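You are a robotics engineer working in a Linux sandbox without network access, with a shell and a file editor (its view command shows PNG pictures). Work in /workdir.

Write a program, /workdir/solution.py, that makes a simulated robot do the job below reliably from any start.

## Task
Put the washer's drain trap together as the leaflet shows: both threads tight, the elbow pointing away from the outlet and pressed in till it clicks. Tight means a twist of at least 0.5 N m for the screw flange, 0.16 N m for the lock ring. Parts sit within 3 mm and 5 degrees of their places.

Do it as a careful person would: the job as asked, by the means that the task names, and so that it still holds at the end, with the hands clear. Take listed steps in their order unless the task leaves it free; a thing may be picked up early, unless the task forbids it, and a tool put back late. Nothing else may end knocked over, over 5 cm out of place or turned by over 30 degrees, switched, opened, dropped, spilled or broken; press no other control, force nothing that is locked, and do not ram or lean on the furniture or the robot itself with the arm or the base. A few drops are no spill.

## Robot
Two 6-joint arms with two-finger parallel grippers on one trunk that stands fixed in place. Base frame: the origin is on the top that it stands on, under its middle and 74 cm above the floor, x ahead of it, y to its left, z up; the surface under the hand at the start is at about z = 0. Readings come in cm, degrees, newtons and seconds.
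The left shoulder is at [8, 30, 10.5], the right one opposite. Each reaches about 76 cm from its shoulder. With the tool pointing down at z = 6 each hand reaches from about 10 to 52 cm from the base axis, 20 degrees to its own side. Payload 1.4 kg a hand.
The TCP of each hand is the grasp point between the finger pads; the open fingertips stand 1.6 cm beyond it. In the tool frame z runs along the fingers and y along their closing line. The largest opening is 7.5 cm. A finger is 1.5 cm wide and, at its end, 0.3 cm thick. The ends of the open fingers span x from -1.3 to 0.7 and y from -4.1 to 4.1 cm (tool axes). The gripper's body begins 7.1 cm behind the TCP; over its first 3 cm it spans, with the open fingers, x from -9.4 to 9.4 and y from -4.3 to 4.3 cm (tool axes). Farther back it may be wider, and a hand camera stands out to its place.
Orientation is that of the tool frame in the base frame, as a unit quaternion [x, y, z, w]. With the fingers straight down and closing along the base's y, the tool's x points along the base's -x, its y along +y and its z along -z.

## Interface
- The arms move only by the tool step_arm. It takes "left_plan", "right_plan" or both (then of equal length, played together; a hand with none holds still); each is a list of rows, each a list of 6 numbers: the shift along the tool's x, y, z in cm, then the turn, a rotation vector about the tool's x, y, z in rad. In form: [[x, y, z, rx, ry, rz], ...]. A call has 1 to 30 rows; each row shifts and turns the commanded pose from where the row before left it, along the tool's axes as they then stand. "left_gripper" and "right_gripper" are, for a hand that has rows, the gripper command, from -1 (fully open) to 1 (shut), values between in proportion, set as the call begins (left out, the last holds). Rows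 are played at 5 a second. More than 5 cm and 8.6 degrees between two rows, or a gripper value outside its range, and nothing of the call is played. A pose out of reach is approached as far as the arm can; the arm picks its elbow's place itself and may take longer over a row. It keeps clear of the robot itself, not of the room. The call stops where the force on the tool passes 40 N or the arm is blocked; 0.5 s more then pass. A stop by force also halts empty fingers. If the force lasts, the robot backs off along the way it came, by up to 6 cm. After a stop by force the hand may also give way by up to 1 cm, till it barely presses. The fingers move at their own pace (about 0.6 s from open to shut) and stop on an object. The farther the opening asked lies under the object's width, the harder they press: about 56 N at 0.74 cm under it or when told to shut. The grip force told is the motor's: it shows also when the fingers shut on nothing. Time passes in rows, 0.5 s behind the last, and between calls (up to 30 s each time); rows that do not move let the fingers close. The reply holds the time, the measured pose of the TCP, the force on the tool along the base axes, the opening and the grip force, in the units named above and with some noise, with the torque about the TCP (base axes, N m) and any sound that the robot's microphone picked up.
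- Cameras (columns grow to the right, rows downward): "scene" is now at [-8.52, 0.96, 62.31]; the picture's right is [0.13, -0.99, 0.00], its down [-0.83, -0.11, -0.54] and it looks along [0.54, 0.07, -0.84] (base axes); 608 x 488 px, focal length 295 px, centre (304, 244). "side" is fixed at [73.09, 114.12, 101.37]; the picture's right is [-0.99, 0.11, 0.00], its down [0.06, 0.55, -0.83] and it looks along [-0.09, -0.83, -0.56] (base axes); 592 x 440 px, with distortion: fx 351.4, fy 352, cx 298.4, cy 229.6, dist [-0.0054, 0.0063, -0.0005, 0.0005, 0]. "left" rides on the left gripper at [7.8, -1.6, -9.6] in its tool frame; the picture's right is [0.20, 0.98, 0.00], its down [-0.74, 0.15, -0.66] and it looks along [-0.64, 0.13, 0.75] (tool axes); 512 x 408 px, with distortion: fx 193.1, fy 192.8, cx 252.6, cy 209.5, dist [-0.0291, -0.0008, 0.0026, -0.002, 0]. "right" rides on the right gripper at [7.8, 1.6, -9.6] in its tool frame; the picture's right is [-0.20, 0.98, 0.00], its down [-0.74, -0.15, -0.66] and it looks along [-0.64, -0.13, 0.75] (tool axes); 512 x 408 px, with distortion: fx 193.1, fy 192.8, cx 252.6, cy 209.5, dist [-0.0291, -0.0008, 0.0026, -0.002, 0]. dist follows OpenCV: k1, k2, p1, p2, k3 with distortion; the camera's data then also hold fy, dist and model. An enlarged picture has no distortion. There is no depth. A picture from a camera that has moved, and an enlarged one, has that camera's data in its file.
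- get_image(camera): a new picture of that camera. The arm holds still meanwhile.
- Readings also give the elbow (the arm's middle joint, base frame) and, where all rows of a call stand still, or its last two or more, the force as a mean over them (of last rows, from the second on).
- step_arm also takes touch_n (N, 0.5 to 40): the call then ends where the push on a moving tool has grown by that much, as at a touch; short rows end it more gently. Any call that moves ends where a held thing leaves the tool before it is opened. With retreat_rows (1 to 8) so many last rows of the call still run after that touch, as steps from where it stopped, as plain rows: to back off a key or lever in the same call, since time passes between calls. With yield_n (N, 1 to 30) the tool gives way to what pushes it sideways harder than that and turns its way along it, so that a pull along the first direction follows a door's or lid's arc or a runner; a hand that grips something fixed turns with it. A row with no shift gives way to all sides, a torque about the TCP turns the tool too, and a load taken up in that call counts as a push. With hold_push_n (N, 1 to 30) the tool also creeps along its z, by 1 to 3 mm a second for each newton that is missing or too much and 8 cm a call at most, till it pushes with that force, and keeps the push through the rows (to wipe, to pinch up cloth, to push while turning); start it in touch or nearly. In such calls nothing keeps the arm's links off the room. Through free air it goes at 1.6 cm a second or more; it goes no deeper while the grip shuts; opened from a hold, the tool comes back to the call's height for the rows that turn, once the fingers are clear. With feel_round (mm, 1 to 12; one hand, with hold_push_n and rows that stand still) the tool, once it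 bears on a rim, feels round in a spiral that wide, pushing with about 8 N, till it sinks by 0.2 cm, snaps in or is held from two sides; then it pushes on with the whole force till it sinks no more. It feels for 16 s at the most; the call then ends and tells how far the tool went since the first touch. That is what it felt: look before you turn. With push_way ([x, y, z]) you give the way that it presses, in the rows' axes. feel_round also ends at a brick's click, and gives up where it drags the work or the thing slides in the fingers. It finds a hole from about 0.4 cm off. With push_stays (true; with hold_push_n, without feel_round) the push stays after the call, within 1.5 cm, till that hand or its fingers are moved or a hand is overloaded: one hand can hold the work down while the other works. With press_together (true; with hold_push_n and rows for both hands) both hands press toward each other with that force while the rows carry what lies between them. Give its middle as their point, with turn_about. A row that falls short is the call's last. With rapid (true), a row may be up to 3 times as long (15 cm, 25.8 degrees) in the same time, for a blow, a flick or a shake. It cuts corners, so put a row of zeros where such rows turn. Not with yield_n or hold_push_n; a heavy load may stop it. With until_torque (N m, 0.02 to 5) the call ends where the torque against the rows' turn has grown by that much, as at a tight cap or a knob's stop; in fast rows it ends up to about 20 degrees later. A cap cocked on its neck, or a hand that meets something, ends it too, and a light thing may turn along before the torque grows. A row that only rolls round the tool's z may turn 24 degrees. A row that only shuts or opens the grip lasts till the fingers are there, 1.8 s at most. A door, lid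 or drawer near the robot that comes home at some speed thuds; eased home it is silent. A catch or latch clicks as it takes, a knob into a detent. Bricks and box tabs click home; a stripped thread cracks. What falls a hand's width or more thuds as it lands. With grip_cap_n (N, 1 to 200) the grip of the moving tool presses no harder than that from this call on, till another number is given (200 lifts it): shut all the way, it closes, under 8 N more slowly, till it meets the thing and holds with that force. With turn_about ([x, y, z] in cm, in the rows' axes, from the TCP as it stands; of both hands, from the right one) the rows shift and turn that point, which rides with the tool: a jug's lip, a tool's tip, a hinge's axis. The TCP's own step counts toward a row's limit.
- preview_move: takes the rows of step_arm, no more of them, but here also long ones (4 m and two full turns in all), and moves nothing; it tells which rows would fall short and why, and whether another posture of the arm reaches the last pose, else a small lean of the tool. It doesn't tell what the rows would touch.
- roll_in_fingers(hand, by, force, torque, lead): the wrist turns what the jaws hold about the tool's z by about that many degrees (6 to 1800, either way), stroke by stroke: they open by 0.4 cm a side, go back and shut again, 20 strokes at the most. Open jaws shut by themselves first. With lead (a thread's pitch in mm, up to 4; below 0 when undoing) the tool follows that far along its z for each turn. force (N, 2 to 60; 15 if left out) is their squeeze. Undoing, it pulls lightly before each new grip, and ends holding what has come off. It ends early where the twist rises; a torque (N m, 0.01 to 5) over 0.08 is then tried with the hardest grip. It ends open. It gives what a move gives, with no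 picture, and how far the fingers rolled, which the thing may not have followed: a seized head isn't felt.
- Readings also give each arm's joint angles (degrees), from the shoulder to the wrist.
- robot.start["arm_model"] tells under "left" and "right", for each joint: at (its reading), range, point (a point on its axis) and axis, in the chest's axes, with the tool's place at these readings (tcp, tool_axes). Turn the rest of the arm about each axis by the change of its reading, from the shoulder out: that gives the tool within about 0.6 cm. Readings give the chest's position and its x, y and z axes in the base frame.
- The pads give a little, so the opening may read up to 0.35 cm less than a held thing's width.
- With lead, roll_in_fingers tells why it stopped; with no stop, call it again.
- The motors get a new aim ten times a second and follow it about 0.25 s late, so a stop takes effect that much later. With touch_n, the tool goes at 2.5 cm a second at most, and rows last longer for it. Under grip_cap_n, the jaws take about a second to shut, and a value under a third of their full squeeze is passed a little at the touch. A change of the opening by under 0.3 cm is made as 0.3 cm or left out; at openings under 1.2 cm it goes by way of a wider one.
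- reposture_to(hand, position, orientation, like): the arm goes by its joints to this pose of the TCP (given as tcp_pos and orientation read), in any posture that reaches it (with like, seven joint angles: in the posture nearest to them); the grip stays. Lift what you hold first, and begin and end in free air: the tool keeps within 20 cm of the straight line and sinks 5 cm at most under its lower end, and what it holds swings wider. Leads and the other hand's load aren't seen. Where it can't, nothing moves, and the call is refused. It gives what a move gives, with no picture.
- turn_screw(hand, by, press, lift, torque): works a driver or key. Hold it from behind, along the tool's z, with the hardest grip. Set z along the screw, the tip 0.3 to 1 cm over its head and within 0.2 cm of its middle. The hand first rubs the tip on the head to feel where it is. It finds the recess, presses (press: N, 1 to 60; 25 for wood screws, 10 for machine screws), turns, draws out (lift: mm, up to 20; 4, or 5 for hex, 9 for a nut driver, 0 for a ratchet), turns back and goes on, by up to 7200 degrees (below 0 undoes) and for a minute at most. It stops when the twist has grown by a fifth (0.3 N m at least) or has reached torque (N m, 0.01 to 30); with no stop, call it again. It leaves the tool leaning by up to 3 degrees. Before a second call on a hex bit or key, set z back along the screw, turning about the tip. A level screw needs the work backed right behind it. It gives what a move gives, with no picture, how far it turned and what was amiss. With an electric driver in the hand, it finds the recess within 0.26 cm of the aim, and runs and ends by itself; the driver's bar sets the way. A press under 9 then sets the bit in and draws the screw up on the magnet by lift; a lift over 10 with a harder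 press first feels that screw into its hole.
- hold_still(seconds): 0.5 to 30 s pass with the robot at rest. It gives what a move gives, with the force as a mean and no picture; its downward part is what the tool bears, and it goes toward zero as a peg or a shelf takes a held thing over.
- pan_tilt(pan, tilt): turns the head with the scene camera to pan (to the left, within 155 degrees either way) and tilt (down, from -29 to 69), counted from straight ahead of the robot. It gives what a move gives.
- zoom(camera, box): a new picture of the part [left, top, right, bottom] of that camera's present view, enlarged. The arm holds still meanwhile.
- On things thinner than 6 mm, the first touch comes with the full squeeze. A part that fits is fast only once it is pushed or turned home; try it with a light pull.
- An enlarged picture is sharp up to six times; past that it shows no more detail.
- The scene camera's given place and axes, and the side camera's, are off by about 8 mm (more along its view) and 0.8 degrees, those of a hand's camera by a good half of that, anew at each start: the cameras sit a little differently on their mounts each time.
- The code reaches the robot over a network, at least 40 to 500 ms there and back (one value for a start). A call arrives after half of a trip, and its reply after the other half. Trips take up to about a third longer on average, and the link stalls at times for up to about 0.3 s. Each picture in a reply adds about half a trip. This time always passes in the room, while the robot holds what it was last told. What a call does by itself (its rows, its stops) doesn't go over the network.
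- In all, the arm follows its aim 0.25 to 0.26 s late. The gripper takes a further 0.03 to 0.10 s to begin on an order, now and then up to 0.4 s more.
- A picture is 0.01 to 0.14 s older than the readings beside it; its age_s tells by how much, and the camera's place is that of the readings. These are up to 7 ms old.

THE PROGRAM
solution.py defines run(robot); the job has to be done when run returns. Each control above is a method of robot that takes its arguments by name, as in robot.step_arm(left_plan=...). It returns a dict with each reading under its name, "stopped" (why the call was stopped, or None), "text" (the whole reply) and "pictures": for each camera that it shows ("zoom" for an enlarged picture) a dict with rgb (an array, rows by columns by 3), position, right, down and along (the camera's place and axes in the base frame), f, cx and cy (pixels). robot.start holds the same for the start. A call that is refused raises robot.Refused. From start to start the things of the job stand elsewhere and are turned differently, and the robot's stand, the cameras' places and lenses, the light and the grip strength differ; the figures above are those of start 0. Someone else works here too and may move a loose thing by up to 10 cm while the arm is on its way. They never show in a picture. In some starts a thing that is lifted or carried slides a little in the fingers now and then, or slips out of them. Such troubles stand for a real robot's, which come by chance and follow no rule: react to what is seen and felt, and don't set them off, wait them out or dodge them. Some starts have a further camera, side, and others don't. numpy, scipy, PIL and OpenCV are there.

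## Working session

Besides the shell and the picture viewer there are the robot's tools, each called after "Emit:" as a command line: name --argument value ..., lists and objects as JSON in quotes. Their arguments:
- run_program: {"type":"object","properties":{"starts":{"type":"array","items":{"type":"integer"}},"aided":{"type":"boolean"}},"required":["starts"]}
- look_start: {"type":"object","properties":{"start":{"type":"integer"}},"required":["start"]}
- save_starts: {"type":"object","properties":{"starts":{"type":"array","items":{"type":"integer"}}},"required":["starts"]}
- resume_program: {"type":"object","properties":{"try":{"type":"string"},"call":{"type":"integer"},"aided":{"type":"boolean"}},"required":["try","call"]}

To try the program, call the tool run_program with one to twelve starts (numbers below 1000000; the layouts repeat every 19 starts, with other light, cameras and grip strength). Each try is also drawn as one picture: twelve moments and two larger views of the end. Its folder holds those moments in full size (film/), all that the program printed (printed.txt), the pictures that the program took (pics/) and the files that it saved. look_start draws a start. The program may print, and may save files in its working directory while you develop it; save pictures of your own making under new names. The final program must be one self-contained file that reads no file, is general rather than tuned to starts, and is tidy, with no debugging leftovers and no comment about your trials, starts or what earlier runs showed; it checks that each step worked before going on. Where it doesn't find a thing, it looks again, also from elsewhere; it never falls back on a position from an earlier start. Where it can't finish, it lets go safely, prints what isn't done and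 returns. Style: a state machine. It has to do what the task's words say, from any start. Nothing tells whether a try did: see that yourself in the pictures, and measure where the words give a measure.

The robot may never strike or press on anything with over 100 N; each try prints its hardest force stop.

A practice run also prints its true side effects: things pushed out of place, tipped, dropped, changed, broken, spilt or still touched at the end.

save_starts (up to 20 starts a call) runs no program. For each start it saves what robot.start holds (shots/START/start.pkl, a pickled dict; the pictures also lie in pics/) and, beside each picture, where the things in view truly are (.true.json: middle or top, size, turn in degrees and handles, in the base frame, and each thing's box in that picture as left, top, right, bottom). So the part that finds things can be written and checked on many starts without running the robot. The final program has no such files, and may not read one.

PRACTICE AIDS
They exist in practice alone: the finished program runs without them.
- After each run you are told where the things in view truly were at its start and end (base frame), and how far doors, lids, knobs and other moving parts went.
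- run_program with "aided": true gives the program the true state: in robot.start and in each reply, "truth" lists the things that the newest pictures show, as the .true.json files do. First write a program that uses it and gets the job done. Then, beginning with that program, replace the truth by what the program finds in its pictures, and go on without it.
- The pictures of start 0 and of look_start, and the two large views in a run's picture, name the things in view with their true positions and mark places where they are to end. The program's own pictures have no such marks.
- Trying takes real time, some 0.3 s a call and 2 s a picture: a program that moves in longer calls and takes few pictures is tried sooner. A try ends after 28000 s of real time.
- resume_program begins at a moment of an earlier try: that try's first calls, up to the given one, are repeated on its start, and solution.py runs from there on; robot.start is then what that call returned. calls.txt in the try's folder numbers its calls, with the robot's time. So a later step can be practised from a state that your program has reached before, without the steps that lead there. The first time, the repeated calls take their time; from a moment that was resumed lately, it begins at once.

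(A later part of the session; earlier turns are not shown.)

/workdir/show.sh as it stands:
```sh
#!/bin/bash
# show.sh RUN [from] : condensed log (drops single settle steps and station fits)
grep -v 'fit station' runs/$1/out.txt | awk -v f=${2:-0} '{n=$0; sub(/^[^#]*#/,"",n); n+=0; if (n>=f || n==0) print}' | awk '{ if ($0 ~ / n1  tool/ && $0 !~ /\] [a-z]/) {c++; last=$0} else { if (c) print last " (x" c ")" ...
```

Emit:
run_program --starts '[1,3,5,8,12,15]' --aided true

```text
start 1: the program ran to its end; ended at 541 s after 378 calls; force stops 0; side effects: dt pipe is still touched; picture: runs/036_start1/film.png
truly, at the start (base frame, cm): water seal cup middle [44.3, -20.8, 3.7], turned 12.0 degrees; flange gasket middle [40.0, 18.0, 2.4], turned -90.0 degrees; odour pipe middle [41.3, -31.1, 5.6], turned 15.0 degrees; lint basket middle [15.0, 6.8, 2.7], turned 78.0 degrees; rubber bush middle [11.1, -0.9, 1.1], turned 92.0 degrees; screw flange middle [28.5, -25.8, 3.3], turned -90.0 degrees; lock ring middle [22.7, 21.5, 2.6], turned -70.0 degrees; hose elbow middle [18.2, -8.0, 1.6], turned 113.0 degrees; trap leaflet middle [60.7, -10.9, 13.3], turned -90.0 degrees; trap pot middle [36.5, -2.4, 5.5], turned -90.0 degrees; trap board middle [34.5, -3.0, 1.5], turned -90.0 degrees; yellow t-shirt middle [35.0, -58.1, 0.2], its own corners (two of the hem, then the upper outer ends) [[51.7, -35.0, 0.2], [18.4, -35.0, 0.2], [9.8, -69.6, 0.3], [60.2, -69.6, 0.3]], the middle of its top edge [35.0, -78.4, 0.2], 100% lying open; clothes tray middle [65.6, 7.2, -16.7], turned -90.0 degrees
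truly, at the end (base frame, cm): water seal cup middle [36.5, -3.0, 6.3], turned 32.0 degrees; flange gasket middle [36.4, -3.0, 10.0], turned -61.0 degrees; odour pipe middle [36.4, -2.9, 19.6], turned 60.0 degrees; lint basket middle [15.0, 6.8, 2.7], turned 78.0 degrees; rubber bush middle [11.1, -0.9, 1.1], turned 92.0 degrees; screw flange middle [36.5, -3.0, 11.5], turned -74.0 degrees; lock ring middle [22.7, 21.5, 2.6], turned -70.0 degrees; hose elbow middle [18.2, -8.0, 1.6], turned 113.0 degrees; trap pot middle [36.5, -2.4, 5.5], turned -91.0 degrees; trap board middle [34.5, -3.0, 1.5], turned -90.0 degrees; trap leaflet middle [60.7, -10.9, 13.3], turned -90.0 degrees
Setback: the pipe caught on its way in.
Setback: the pipe caught on its way in.
Setback: the pipe caught on its way in.
Setback: the pipe caught on its way in.
Setback: the pipe caught on its way in.
CRASH

start 3: the program ran to its end; ended at 382 s after 243 calls; force stops 0; side effects: dt gasket is still touched; picture: runs/036_start3/film.png
truly, at the start (base frame, cm): water seal cup middle [44.7, -8.7, 3.7], turned 51.0 degrees; flange gasket middle [40.0, 28.0, 2.4], turned -90.0 degrees; odour pipe middle [32.4, -8.1, 5.6], turned 96.0 degrees; lint basket middle [15.8, 18.5, 1.8], turned -94.0 degrees; rubber bush middle [18.2, 8.7, 1.1], turned 106.0 degrees; screw flange middle [20.0, -15.7, 3.2], turned 116.0 degrees; lock ring middle [19.7, 34.7, 2.3], turned 161.0 degrees; hose elbow middle [15.2, -0.5, 1.7], turned 28.0 degrees; yellow t-shirt middle [35.0, -48.1, 0.2], its own corners (two of the hem, then the upper outer ends) [[51.7, -25.0, 0.2], [18.4, -25.0, 0.2], [9.8, -59.6, 0.3], [60.2, -59.6, 0.3]], the middle of its top edge [35.0, -68.4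, 0.2], 100% lying open; trap pot middle [36.5, 7.6, 5.5], turned -90.0 degrees; trap board middle [34.5, 7.0, 1.5], turned -90.0 degrees; trap leaflet middle [61.7, 14.8, 13.3], turned -90.0 degrees
truly, at the end (base frame, cm): water seal cup middle [36.7, 7.0, 6.3], turned 71.0 degrees; flange gasket middle [36.5, 7.2, 11.5], turned -48.0 degrees; odour pipe middle [32.4, -8.1, 5.6], turned 96.0 degrees; lint basket middle [15.8, 18.5, 1.8], turned -94.0 degrees; rubber bush middle [18.2, 8.7, 1.1], turned 106.0 degrees; screw flange middle [20.0, -15.7, 3.1], turned 116.0 degrees; lock ring middle [19.7, 34.7, 2.3], turned 161.0 degrees; hose elbow middle [15.2, -0.5, 1.7], turned 28.0 degrees; trap pot middle [36.5, 7.6, 5.5], turned -90.0 degrees; trap board middle [34.5, 7.0, 1.5], turned -90.0 degrees; trap leaflet middle [61.7, 14.8, 13.3], turned -90.0 degrees; yellow t-shirt middle [35.0, -48.1, 0.2], its own corners (two of the hem, then the upper outer ends) [[51.7, -25.0, 0.2], [18.4, -25.0, 0.2], [9.8, -59.6, 0.3], [60.2, -59.6, 0.3]], the middle of its top edge [35.0, -68.4, 0.2], 100% lying open
Setback: the gasket caught on its way in.
Setback: the gasket caught on its way in.
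Setback: the gasket caught on its way in.
Setback: the gasket caught on its way in.
Setback: the gasket caught on its way in.
CRASH

start 5: the program ran to its end; ended at 1047 s after 737 calls; force stops 0; side effects: none; picture: runs/036_start5/film.png
truly, at the start (base frame, cm): water seal cup middle [39.8, -15.1, 3.7], turned 97.0 degrees; flange gasket middle [40.0, 23.0, 2.4], turned -90.0 degrees; odour pipe middle [34.7, -23.4, 5.6], turned -24.0 degrees; lint basket middle [15.0, 6.5, 2.7], turned -61.0 degrees; rubber bush middle [13.2, 15.6, 1.1], turned 67.0 degrees; screw flange middle [21.5, -19.7, 3.3], turned -56.0 degrees; lock ring middle [24.6, 22.8, 2.6], turned -175.0 degrees; hose elbow middle [20.5, -4.4, 2.5], turned 107.0 degrees; yellow t-shirt middle [35.0, -53.1, 0.2], its own corners (two of the hem, then the upper outer ends) [[51.7, -30.0, 0.2], [18.4, -30.0, 0.2], [9.8, -64.6, 0.3], [60.2, -64.6, 0.3]], the middle of its top edge [35.0, -73.4, 0.2], 100% lying open; trap pot middle [36.5, 2.6, 5.5], turned -90.0 degrees; trap board middle [34.5, 2.0, 1.5], turned -90.0 degrees; trap leaflet middle [62.7, 8.8, 13.3], turned -91.0 degrees
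truly, at the end (base frame, cm): water seal cup middle [36.4, 2.0, 6.3], turned -178.0 degrees; flange gasket middle [36.5, 2.1, 10.0], turned -71.0 degrees; odour pipe middle [12.6, -10.1, 4.7], turned 40.0 degrees; lint basket middle [15.0, 6.5, 2.7], turned -61.0 degrees; rubber bush middle [13.2, 15.6, 1.1], turned 67.0 degrees; screw flange middle [36.5, 2.0, 11.5], turned -19.0 degrees; lock ring middle [24.6, 22.8, 2.6], turned -175.0 degrees; hose elbow middle [20.5, -4.4, 2.5], turned 107.0 degrees; yellow t-shirt middle [35.0, -53.1, 0.2], its own corners (two of the hem, then the upper outer ends) [[51.7, -30.0, 0.2], [18.4, -30.0, 0.2], [9.8, -64.6, 0.3], [60.2, -64.6, 0.3]], the middle of its top edge [35.0, -73.4, 0.2], 100% lying open; trap pot middle [36.5, 2.6, 5.5], turned -91.0 degrees
Setback: the cup is not in the fingers.
Setback: the cup is not seen in the fingers.
Setback: the cup is not seen in the fingers.
Setback: the gasket caught on its way in.
Setback: the gasket caught on its way in.
Setback: the pipe caught on its way in.
Setback: the pipe caught on its way in.
Setback: the pipe caught on its way in.
Setback: the pipe caught on its way in.
Setback: the pipe caught on its way in.
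Setback: the pipe is not seen in the fingers.
Setback: the pipe is not seen in the fingers.
Setback: the pipe is not seen in the fingers.
Setback: the pipe is not seen in the fingers.
Setback: the pipe is not seen in the fingers.
Setback: the pipe is not seen in the fingers.
Setback: the pipe is not seen in the fingers.
Setback: the pipe is not seen in the fingers.
Not done: not built in: pipe, basket, lock ring, bush, elbow.

start 8: the program ran to its end; ended at 942 s after 615 calls; force stops 0; side effects: none; picture: runs/036_start8/film.png
truly, at the start (base frame, cm): water seal cup middle [45.8, -24.0, 3.7], turned 98.0 degrees; flange gasket middle [40.0, 18.0, 2.4], turned -90.0 degrees; odour pipe middle [32.9, -25.1, 5.6], turned 78.0 degrees; lint basket middle [10.3, 8.7, 2.7], turned 48.0 degrees; rubber bush middle [20.2, 0.6, 1.7], turned -112.0 degrees; screw flange middle [19.7, -26.3, 3.1], turned -156.0 degrees; lock ring middle [28.0, 23.7, 2.6], turned 41.0 degrees; hose elbow middle [24.5, -10.2, 3.9], turned -90.0 degrees; trap pot middle [36.5, -2.4, 5.5], turned -90.0 degrees; trap board middle [34.5, -3.0, 1.5], turned -90.0 degrees; yellow t-shirt middle [35.0, -58.1, 0.2], its own corners (two of the hem, then the upper outer ends) [[51.7, -35.0, 0.2], [18.4, -35.0, 0.2], [9.8, -69.6, 0.3], [60.2, -69.6, 0.3]], the middle of its top edge [35.0, -78.4, 0.2], 100% lying open; trap leaflet middle [61.5, 2.6, 13.3], turned -92.0 degrees
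truly, at the end (base frame, cm): water seal cup middle [36.6, -2.9, 6.3], turned 122.0 degrees; flange gasket middle [36.6, -2.9, 10.0], turned -47.0 degrees; odour pipe middle [11.8, -10.8, 4.7], turned 156.0 degrees; lint basket middle [10.3, 8.7, 2.7], turned 48.0 degrees; rubber bush middle [20.2, 0.6, 1.7], turned -112.0 degrees; screw flange middle [36.5, -3.0, 11.5], turned -99.0 degrees; lock ring middle [28.0, 23.7, 2.6], turned 41.0 degrees; hose elbow middle [24.5, -10.3, 3.8], turned -90.0 degrees
Setback: the gasket caught on its way in.
Setback: the gasket caught on its way in.
Setback: the pipe caught on its way in.
Setback: the pipe caught on its way in.
Setback: the pipe caught on its way in.
Setback: the pipe caught on its way in.
Setback: the pipe caught on its way in.
/workdir/lib/f_scene.py:176: RuntimeWarning: invalid value encountered in scalar power
  half = np.minimum(max(lens['f'] * radius / local[2] * stretch ** .5, 36) * np.array([1.25, 1]), size / 2)
Setback: NaN is not a number from 0 to 512.
Setback: the pipe is not seen in the fingers.
Setback: the pipe is not seen in the fingers.
Setback: the pipe is not seen in the fingers.
Setback: the pipe is not seen in the fingers.
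Setback: the pipe is not seen in the fingers.
Setback: the pipe is not seen in the fingers.
Setback: the pipe is not seen in the fingers.
Not done: not built in: pipe, basket, lock ring, bush, elbow.

start 12: the program ran to its end; ended at 348 s after 322 calls; force stops 0; side effects: none; picture: runs/036_start12/film.png
truly, at the start (base frame, cm): water seal cup middle [36.0, -21.2, 3.7], turned -75.0 degrees; flange gasket middle [35.0, 18.0, 2.4], turned -90.0 degrees; odour pipe middle [42.8, -30.2, 5.6], turned -32.0 degrees; lint basket middle [16.7, -0.1, 3.6], turned 34.0 degrees; rubber bush middle [7.8, 8.6, 1.1], turned -151.0 degrees; screw flange middle [23.5, -25.8, 3.3], turned -90.0 degrees; lock ring middle [15.0, 24.3, 2.4], turned -90.0 degrees; hose elbow middle [18.5, -13.1, 2.6], turned 141.0 degrees; trap pot middle [31.5, -2.4, 5.5], turned -90.0 degrees; trap board middle [29.5, -3.0, 1.5], turned -90.0 degrees; yellow t-shirt middle [30.0, -58.1, 0.2], its own corners (two of the hem, then the upper outer ends) [[46.7, -35.0, 0.2], [13.4, -35.0, 0.2], [4.8, -69.6, 0.3], [55.2, -69.6, 0.3]], the middle of its top edge [30.0, -78.4, 0.2], 100% lying open; trap leaflet middle [58.7, 0.7, 13.3], turned -85.0 degrees; airer arm middle [36.8, 24.9, -32.0], turned 0.0 degrees; clip-on peg middle [22.0, 28.4, -29.5], turned -180.0 degrees; clip-on peg middle [22.0, 32.2, -29.5], turned -180.0 degrees; clip-on peg middle [22.0, 36.0, -29.5], turned -180.0 degrees
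truly, at the end (base frame, cm): water seal cup middle [36.0, -21.2, 3.7], turned -75.0 degrees; flange gasket middle [35.0, 18.0, 2.4], turned -90.0 degrees; odour pipe middle [42.8, -30.2, 5.6], turned -32.0 degrees; lint basket middle [16.7, -0.1, 3.6], turned 34.0 degrees; rubber bush middle [7.8, 8.6, 1.1], turned -151.0 degrees; screw flange middle [23.5, -25.8, 3.3], turned -90.0 degrees; lock ring middle [15.0, 24.3, 2.4], turned -90.0 degrees; hose elbow middle [18.5, -13.1, 2.6], turned 141.0 degrees; yellow t-shirt middle [30.0, -58.1, 0.2], its own corners (two of the hem, then the upper outer ends) [[46.7, -35.0, 0.2], [13.4, -35.0, 0.2], [4.8, -69.6, 0.3], [55.2, -69.6, 0.3]], the middle of its top edge [30.0, -78.4, 0.2], 100% lying open; trap pot middle [31.5, -2.4, 5.5], turned -90.0 degrees; trap board middle [29.5, -3.0, 1.5], turned -90.0 degrees
/workdir/lib/f_scene.py:176: RuntimeWarning: invalid value encountered in scalar power
  half = np.minimum(max(lens['f'] * radius / local[2] * stretch ** .5, 36) * np.array([1.25, 1]), size / 2)
Setback: NaN is not a number from 0 to 512.
Setback: the left camera does not make out the pot.
Setback: the left camera does not make out the pot.
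Setback: the left camera does not make out the pot.
Not done: not built in: cup, gasket, flange, pipe, basket, lock ring, bush, elbow.

start 15: the program ran to its end; ended at 631 s after 393 calls; force stops 0; side effects: none; picture: runs/036_start15/film.png
truly, at the start (base frame, cm): water seal cup middle [42.5, -17.5, 3.7], turned -90.0 degrees; flange gasket middle [40.0, 18.0, 2.4], turned -90.0 degrees; odour pipe middle [47.0, -25.8, 5.6], turned 113.0 degrees; lint basket middle [12.1, 12.1, 2.7], turned 163.0 degrees; rubber bush middle [13.3, -1.6, 1.1], turned 34.0 degrees; screw flange middle [32.2, -21.5, 3.3], turned 177.0 degrees; lock ring middle [22.1, 17.6, 2.6], turned 155.0 degrees; hose elbow middle [19.5, -17.8, 2.3], turned -115.0 degrees; trap pot middle [36.5, -2.4, 5.5], turned -90.0 degrees; trap board middle [34.5, -3.0, 1.5], turned -90.0 degrees; yellow t-shirt middle [35.0, -58.1, 0.2], its own corners (two of the hem, then the upper outer ends) [[51.7, -35.0, 0.2], [18.4, -35.0, 0.2], [9.8, -69.6, 0.3], [60.2, -69.6, 0.3]], the middle of its top edge [35.0, -78.4, 0.2], 100% lying open; trap leaflet middle [65.6, -1.2, 13.3], turned -96.0 degrees
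truly, at the end (base frame, cm): water seal cup middle [36.5, -3.2, 6.3], turned -70.0 degrees; flange gasket middle [36.6, -3.1, 10.0], turned -62.0 degrees; odour pipe middle [47.0, -25.8, 5.6], turned 113.0 degrees; lint basket middle [12.1, 12.1, 2.7], turned 163.0 degrees; rubber bush middle [13.3, -1.6, 1.1], turned 34.0 degrees; screw flange middle [32.2, -21.5, 3.3], turned 177.0 degrees; lock ring middle [22.1, 17.6, 2.6], turned 155.0 degrees; hose elbow middle [19.5, -17.8, 2.3], turned -114.0 degrees; yellow t-shirt middle [35.0, -58.1, 0.2], its own corners (two of the hem, then the upper outer ends) [[51.7, -35.0, 0.2], [18.4, -35.0, 0.2], [9.8, -69.6, 0.3], [60.2, -69.6, 0.3]], the middle of its top edge [35.0, -78.4, 0.2], 100% lying open
Setback: the cup is not seen in the fingers.
Setback: the cup is not seen in the fingers.
Setback: the gasket caught on its way in.
Setback: the gasket caught on its way in.
Setback: the gasket could not be lined up.
Setback: the gasket caught on its way in.
Setback: the gasket caught on its way in.
Setback: the gasket caught on its way in.
Setback: no place to set the gasket down.
Setback: the gasket caught on its way in.
Setback: the gasket caught on its way in.
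Setback: the gasket caught on its way in.
Setback: the gasket caught on its way in.
Setback: the gasket caught on its way in.
Setback: no place to set the gasket down.
Not done: not built in: gasket, flange, pipe, basket, lock ring, bush, elbow.
```

```bash
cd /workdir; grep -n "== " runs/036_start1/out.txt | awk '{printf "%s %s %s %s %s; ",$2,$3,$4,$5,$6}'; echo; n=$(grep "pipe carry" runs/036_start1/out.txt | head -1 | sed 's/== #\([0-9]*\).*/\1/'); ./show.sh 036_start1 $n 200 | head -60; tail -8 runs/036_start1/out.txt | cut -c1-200
```

```text
#0 cup start cpu0 wall0; #10 cup get_bearings cpu1 wall11; #75 cup pick cpu22 wall166; #91 cup carry cpu23 wall191; #98 cup align cpu24 wall209; #101 cup insert cpu25 wall214; #110 cup let_go cpu26 wall232; #112 cup withdraw cpu26 wall236; #113 cup check cpu26 wall238; #115 cup next_part cpu26 wall240; #115 gasket pick cpu26 wall240; #134 gasket carry cpu27 wall269; #143 gasket align cpu28 wall294; #148 gasket insert cpu29 wall306; #151 gasket let_go cpu29 wall311; #153 gasket withdraw cpu29 wall317; #154 gasket check cpu29 wall319; #156 gasket next_part cpu30 wall321; #156 flange pick cpu30 wall321; #171 flange carry cpu31 wall351; #178 flange align cpu32 wall369; #183 flange insert cpu32 wall380; #186 flange let_go cpu33 wall388; #188 flange withdraw cpu33 wall394; #189 flange check cpu33 wall396; #191 flange reach_round cpu34 wall399; #196 flange screw cpu34 wall410; #202 flange screw cpu34 wall460; #210 flange screw cpu34 wall516; #219 flange screw cpu34 wall571; #229 flange screw cpu34 wall642; #238 flange screw cpu35 wall713; #242 flange tighten cpu35 wall735; #250 flange withdraw cpu35 wall769; #251 flange check cpu35 wall771; #255 flange next_part cpu36 wall780; #255 pipe pick cpu36 wall780; #278 pipe carry cpu37 wall813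; #284 pipe align cpu38 wall831; #288 pipe insert cpu39 wall840; #301 pipe align cpu41 wall895; #304 pipe insert cpu42 wall901; #317 pipe align cpu44 wall966; #323 pipe insert cpu46 wall977; #336 pipe align cpu48 wall1032; #340 pipe insert cpu48 wall1040; #353 pipe align cpu50 wall1099; #365 pipe insert cpu52 wall1124; #378 pipe set_down cpu54 wall1183; 
== #0 cup start cpu0 wall0 t0
  #278 fit pipe v1 s0.51 e35 sh0.97 (4.80 -28.21 4.12 t0.9@21 y0) c[  4.87 -28.18   8.82] from(4.81 -28.20 4.07 t0.8@22 y0) TRUE [  4.8 -28.1   9. ] t0 y15.0
== #278 pipe carry cpu37 wall813 t429
  #279 r n14  tool(1.62 -4.19 26.40 t139.5@34 y35) w4.75 g18 F[-4.6 -3.6 -5. ] M[ 0.03 -0.06  0.08] 
  #280 r n3  tool(-0.78 -0.45 25.39 t143.8@40 y41) w4.75 g17 F[-3.5 -4.7 -6. ] M[ 0.08 -0.04 -0.02] 
  #281 fit pipe v1 s0.51 e36 sh0.97 (-0.24 0.07 15.74 t0.4@-90 y40) c[-0.24  0.04 20.44] from(-0.24 0.06 15.69 t0.3@-67 y40) TRUE [-0.5  0.  20.4] t0 y55.0
  #282 l n11  tool(-6.16 11.48 22.67 t131.7@-66 y-90) w1.50 g0 F[ 0.  -0.1  2.4] M[0.08 0.09 0.09] 
  #284 fit pipe v2 s0.55 e31 sh0.97 (-0.48 -0.08 15.73 t0.3@15 y40) c[-0.45 -0.07 20.43] from(-0.24 0.07 15.74 t0.4@-90 y40) TRUE [-0.5 -0.1 20.5] t0 y55.0
== #284 pipe align cpu38 wall831 t437
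  #285 r n5  tool(-0.40 -0.37 23.67 t144.8@40 y40) w4.75 g18 F[4.2 5.1 3.7] M[-0.07  0.02 -0.08] 
  #286 r n5  tool(-0.40 -0.36 23.86 t143.9@40 y40) w4.75 g17 F[3.1 4.4 4.2] M[-0.08  0.08 -0.06] 
  #288 fit pipe v2 s0.49 e27 sh0.97 (-0.02 -0.04 14.33 t0.8@79 y40) c[-0.01  0.02 19.02] from(-0.03 0.00 14.16 t0.2@51 y40) TRUE [ 0.   0.2 19.1] t1 y56.0
== #288 pipe insert cpu39 wall840 t441
  #289 r n5  tool(-0.31 -0.33 22.47 t144.0@40 y40) w4.75 g18 F[3.8 3.6 3.7] M[-0.1   0.08 -0.09] 
  #291 fit pipe v2 s0.51 e27 sh0.88 (-0.05 -0.03 12.85 t1.1@47 y40) c[ 0.02  0.03 17.55] from(-0.09 -0.15 12.81 t1.3@65 y40) TRUE [ 0.   0.1 17.5] t0 y56.0
  #292 r n12  tool(-0.44 -0.41 18.61 t144.0@41 y41) w4.75 g18 F[4.3 2.9 1.7] M[-0.09  0.03 -0.07] 
  #294 fit pipe v2 s0.45 e26 sh0.76 (-0.08 -0.06 9.08 t0.2@55 y40) c[-0.07 -0.05 13.78] from(-0.25 -0.15 8.96 t1.2@41 y40) TRUE [-0.1  0.  13.8] t1 y56.0
  #295 r n12  tool(-0.40 -0.47 15.67 t143.6@41 y41) w4.75 g18 F[2.8 1.8 3.9] M[-0.08  0.05  0.04] 
  #297 fit pipe v2 s0.50 e35 sh0.68 (-0.05 0.00 6.07 t1.0@-132 y40) c[-0.11 -0.06 10.77] from(-0.01 -0.08 6.01 t0.1@99 y40) TRUE [-0.1  0.  10.7] t1 y56.0
  #298 r n4  tool(-0.49 -0.41 15.80 t143.3@40 y41) w4.75 g18 F[-2.1 -3.   5.4] M[-0.16  0.    0.01] 
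  #300 fit pipe v2 s0.49 e34 sh0.68 (-0.05 0.04 6.05 t1.2@-127 y40) c[-0.1  -0.03 10.75] from(-0.08 0.06 6.20 t1.3@-142 y40) TRUE [-0.1  0.  10.7] t1 y56.0
  #301 r n16  tool(-0.50 -0.41 24.69 t143.2@41 y42) w4.75 g18 F[-4.3 -3.4 -5.4] M[ 0.05 -0.06 -0.07] 
PRINT Setback: the pipe caught on its way in.
== #301 pipe align cpu41 wall895 t457
  #302 r n5  tool(-0.36 -0.34 24.11 t144.4@40 y41) w4.75 g18 F[3.1 4.2 5.2] M[-0.09  0.06 -0.09] 
  #304 fit pipe v2 s0.46 e24 sh0.97 (-0.07 -0.00 14.48 t0.9@96 y40) c[-0.08  0.07 19.17] from(-0.06 -0.01 14.39 t0.3@-63 y40) TRUE [-0.1  0.2 19.2] t0 y56.0
== #304 pipe insert cpu42 wall901 t458
  #305 r n5  tool(-0.33 -0.35 22.63 t144.9@40 y40) w4.75 g18 F[3.5 3.6 2.9] M[-0.04  0.02 -0.04] 
  #307 fit pipe v2 s0.47 e24 sh0.88 (-0.12 -0.11 12.99 t1.7@70 y40) c[-0.07  0.03 17.69] from(-0.19 -0.18 12.95 t1.5@82 y40) TRUE [-0.1  0.2 17.7] t0 y56.0
  #308 r n12  tool(-0.40 -0.41 18.80 t144.2@41 y42) w4.75 g18 F[3.6 4.1 2.5] M[-0.15  0.02  0.02] 
  #310 fit pipe v2 s0.45 e26 sh0.76 (-0.12 -0.09 9.19 t0.0@-102 y40) c[-0.12 -0.1  13.89] from(-0.22 -0.09 9.15 t1.1@60 y40) TRUE [-0.1  0.  13.9] t1 y56.0
  #311 r n12  tool(-0.34 -0.31 15.72 t144.4@41 y42) w4.75 g18 F[2.7 2.  5.5] M[-0.1   0.03  0.04] 
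  #313 fit pipe v2 s0.50 e36 sh0.68 (-0.07 0.06 6.06 t0.3@-67 y40) c[-0.06  0.04 10.76] from(-0.12 -0.00 6.10 t0.2@25 y40) TRUE [ 0.   0.1 10.7] t1 y56.0
  #314 r n4  tool(-0.36 -0.25 15.75 t143.9@40 y40) w4.75 g19 F[-0.1  0.1 10. ] M[-0.03  0.15 -0.08] 
  #316 fit pipe v2 s0.48 e32 sh0.69 (-0.02 0.07 6.05 t0.3@-165 y40) c[-0.04  0.06 10.75] from(0.00 0.11 6.09 t0.6@-146 y40) TRUE [ 0.   0.1 10.7] t1 y56.0
  #317 r n16  tool(-0.26 -0.10 24.76 t143.9@40 y40) w4.73 g18 F[-4.3 -3.7 -5.4] M[ 0.03 -0.07 -0.05] 
PRINT Setback: the pipe caught on its way in.
== #317 pipe align cpu44 wall966 t475
  #318 r n5  tool(-0.23 -0.26 24.04 t144.3@41 y41) w4.73 g18 F[4.6 4.5 3.5] M[-0.07  0.07 -0.04] 
  #320 fit pipe v2 s0.49 e27 sh0.97 (0.13 0.01 14.45 t1.0@85 y40) c[ 0.13  0.09 19.15] from(0.01 -0.04 14.32 t0.3@82 y40) TRUE [ 0.2  0.2 19.2] t1 y56.0
  #321 r n5  tool(-0.36 -0.51 24.04 t143.3@42 y43) w4.73 g18 F[3.9 4.5 4.2] M[-0.07  0.05 -0.07] 
  #323 fit pipe v2 s0.48 e25 sh0.96 (0.00 -0.06 14.48 t0.2@95 y40) c[ 0.   -0.05 19.18] from(-0.08 -0.12 14.39 t0.1@-52 y40) TRUE [ 0.   0.1 19.2] t2 y56.0
== #323 pipe insert cpu46 wall977 t479
  #324 r n5  tool(-0.28 -0.49 22.29 t143.9@42 y44) w4.73 g18 F[4.3 3.6 4.1] M[-0.04  0.09 -0.04] 
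  #326 fit pipe v2 s0.48 e24 sh0.88 (-0.08 -0.04 12.70 t0.7@10 y40) c[-0.02 -0.03 17.4 ] from(-0.08 -0.18 12.68 t1.0@50 y40) TRUE [ 0.   0.1 17.4] t1 y56.0
  #327 r n12  tool(-0.23 -0.47 18.56 t144.4@42 y43) w4.73 g18 F[4.  3.3 2.5] M[-0.05  0.07  0.08] 
  #329 fit pipe v2 s0.45 e26 sh0.76 (-0.05 -0.06 8.91 t0.7@-13 y40) c[ 0.01 -0.07 13.61] from(-0.13 -0.18 8.89 t1.1@39 y40) TRUE [ 0.   0.  13.6] t1 y56.0
  #330 r n12  tool(-0.38 -0.40 15.72 t143.4@40 y40) w4.73 g17 F[2.5 2.7 4.3] M[-0.05  0.03  0.08] 
  #332 fit pipe v2 s0.50 e36 sh0.68 (0.00 0.01 6.06 t0.9@-138 y40) c[-0.05 -0.04 10.76] from(0.03 0.01 6.12 t0.4@-163 y40) TRUE [ 0.   0.  10.7] t1 y56.0
  #333 r n4  tool(-0.40 -0.39 15.81 t143.2@40 y40) w4.73 g18 F[-1.8  0.2  8.3] M[-0.14  0.03 -0.1 ] 
  #335 fit pipe v2 s0.48 e33 sh0.68 (-0.01 0.02 6.05 t1.0@-135 y40) c[-0.07 -0.03 10.75] from(-0.00 0.04 6.16 t1.1@-137 y40) TRUE [ 0.   0.  10.7] t1 y56.0
  #336 r n16  tool(-0.27 -0.29 24.84 t143.0@40 y41) w4.73 g17 F[-4.1 -3.9 -5.6] M[ 0.05 -0.07 -0.03] 
PRINT Setback: the pipe caught on its way in.
== #336 pipe align cpu48 wall1032 t494
  #337 r n5  tool(-0.07 -0.10 24.07 t144.2@40 y41) w4.73 g18 F[4.  4.3 5.5] M[-0.07  0.06 -0.1 ] 
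  #338 r n5  tool(-0.15 -0.20 24.04 t144.3@40 y40) w4.73 g18 F[4.  4.3 4.5] M[-0.07  0.03 -0.05] 
  #340 fit pipe v2 s0.47 e25 sh0.97 (0.07 0.12 14.49 t1.1@78 y40) c[ 0.08  0.2  19.18] from(0.09 0.08 14.31 t0.1@20 y40) TRUE [ 0.1  0.3 19.2] t0 y56.0
== #340 pipe insert cpu48 wall1040 t498
  #341 r n5  tool(-0.22 -0.29 23.32 t143.6@40 y40) w4.73 g18 F[4.1 3.2 4.9] M[-0.08  0.09 -0.03] 
  #343 fit pipe v2 s0.51 e28 sh0.94 (0.03 0.13 13.64 t0.6@65 y40) c[ 0.05  0.18 18.34] from(0.04 0.01 13.64 t1.0@98 y40) TRUE [ 0.   0.2 18.4] t0 y56.0
    T = self.berth(arm)
  File "/workdir/lib/g_hands.py", line 153, in berth
    places, rests = self.random.choice(places, count), self.random.choice(part.rests, count)
                    ~~~~~~~~~~~~~~~~~~^^^^^^^^^^^^^^^
  File "numpy/random/_generator.pyx", line 869, in numpy.random._generator.Generator.choice
ValueError: a cannot be empty unless no samples are taken

REPORT cup 0.00 t0/0; gasket 0.10 t0/0; flange 0.00 t0/0; pipe --; basket 0.12 t0/0; lock ring 0.09 t1/0; bush 0.35 t1/0; elbow 0.34 t78/80 cpu54
```

```bash
cd /workdir; wc -l lib/*.py; ls runs | tail -20
```

```text
  116 lib/a_geom.py
  192 lib/b_solids.py
  228 lib/c_vision.py
  131 lib/d_things.py
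  283 lib/e_arm.py
  343 lib/f_scene.py
  317 lib/g_hands.py
  395 lib/h_job.py
 2005 total
022_start0
023_start0
024_start0
025_start0
026_start0
027_start0
028_start0
029_start0
030_start0
031_start0
032_start0
033_start0
034_start0
035_start0
036_start1
036_start12
036_start15
036_start3
036_start5
036_start8
```

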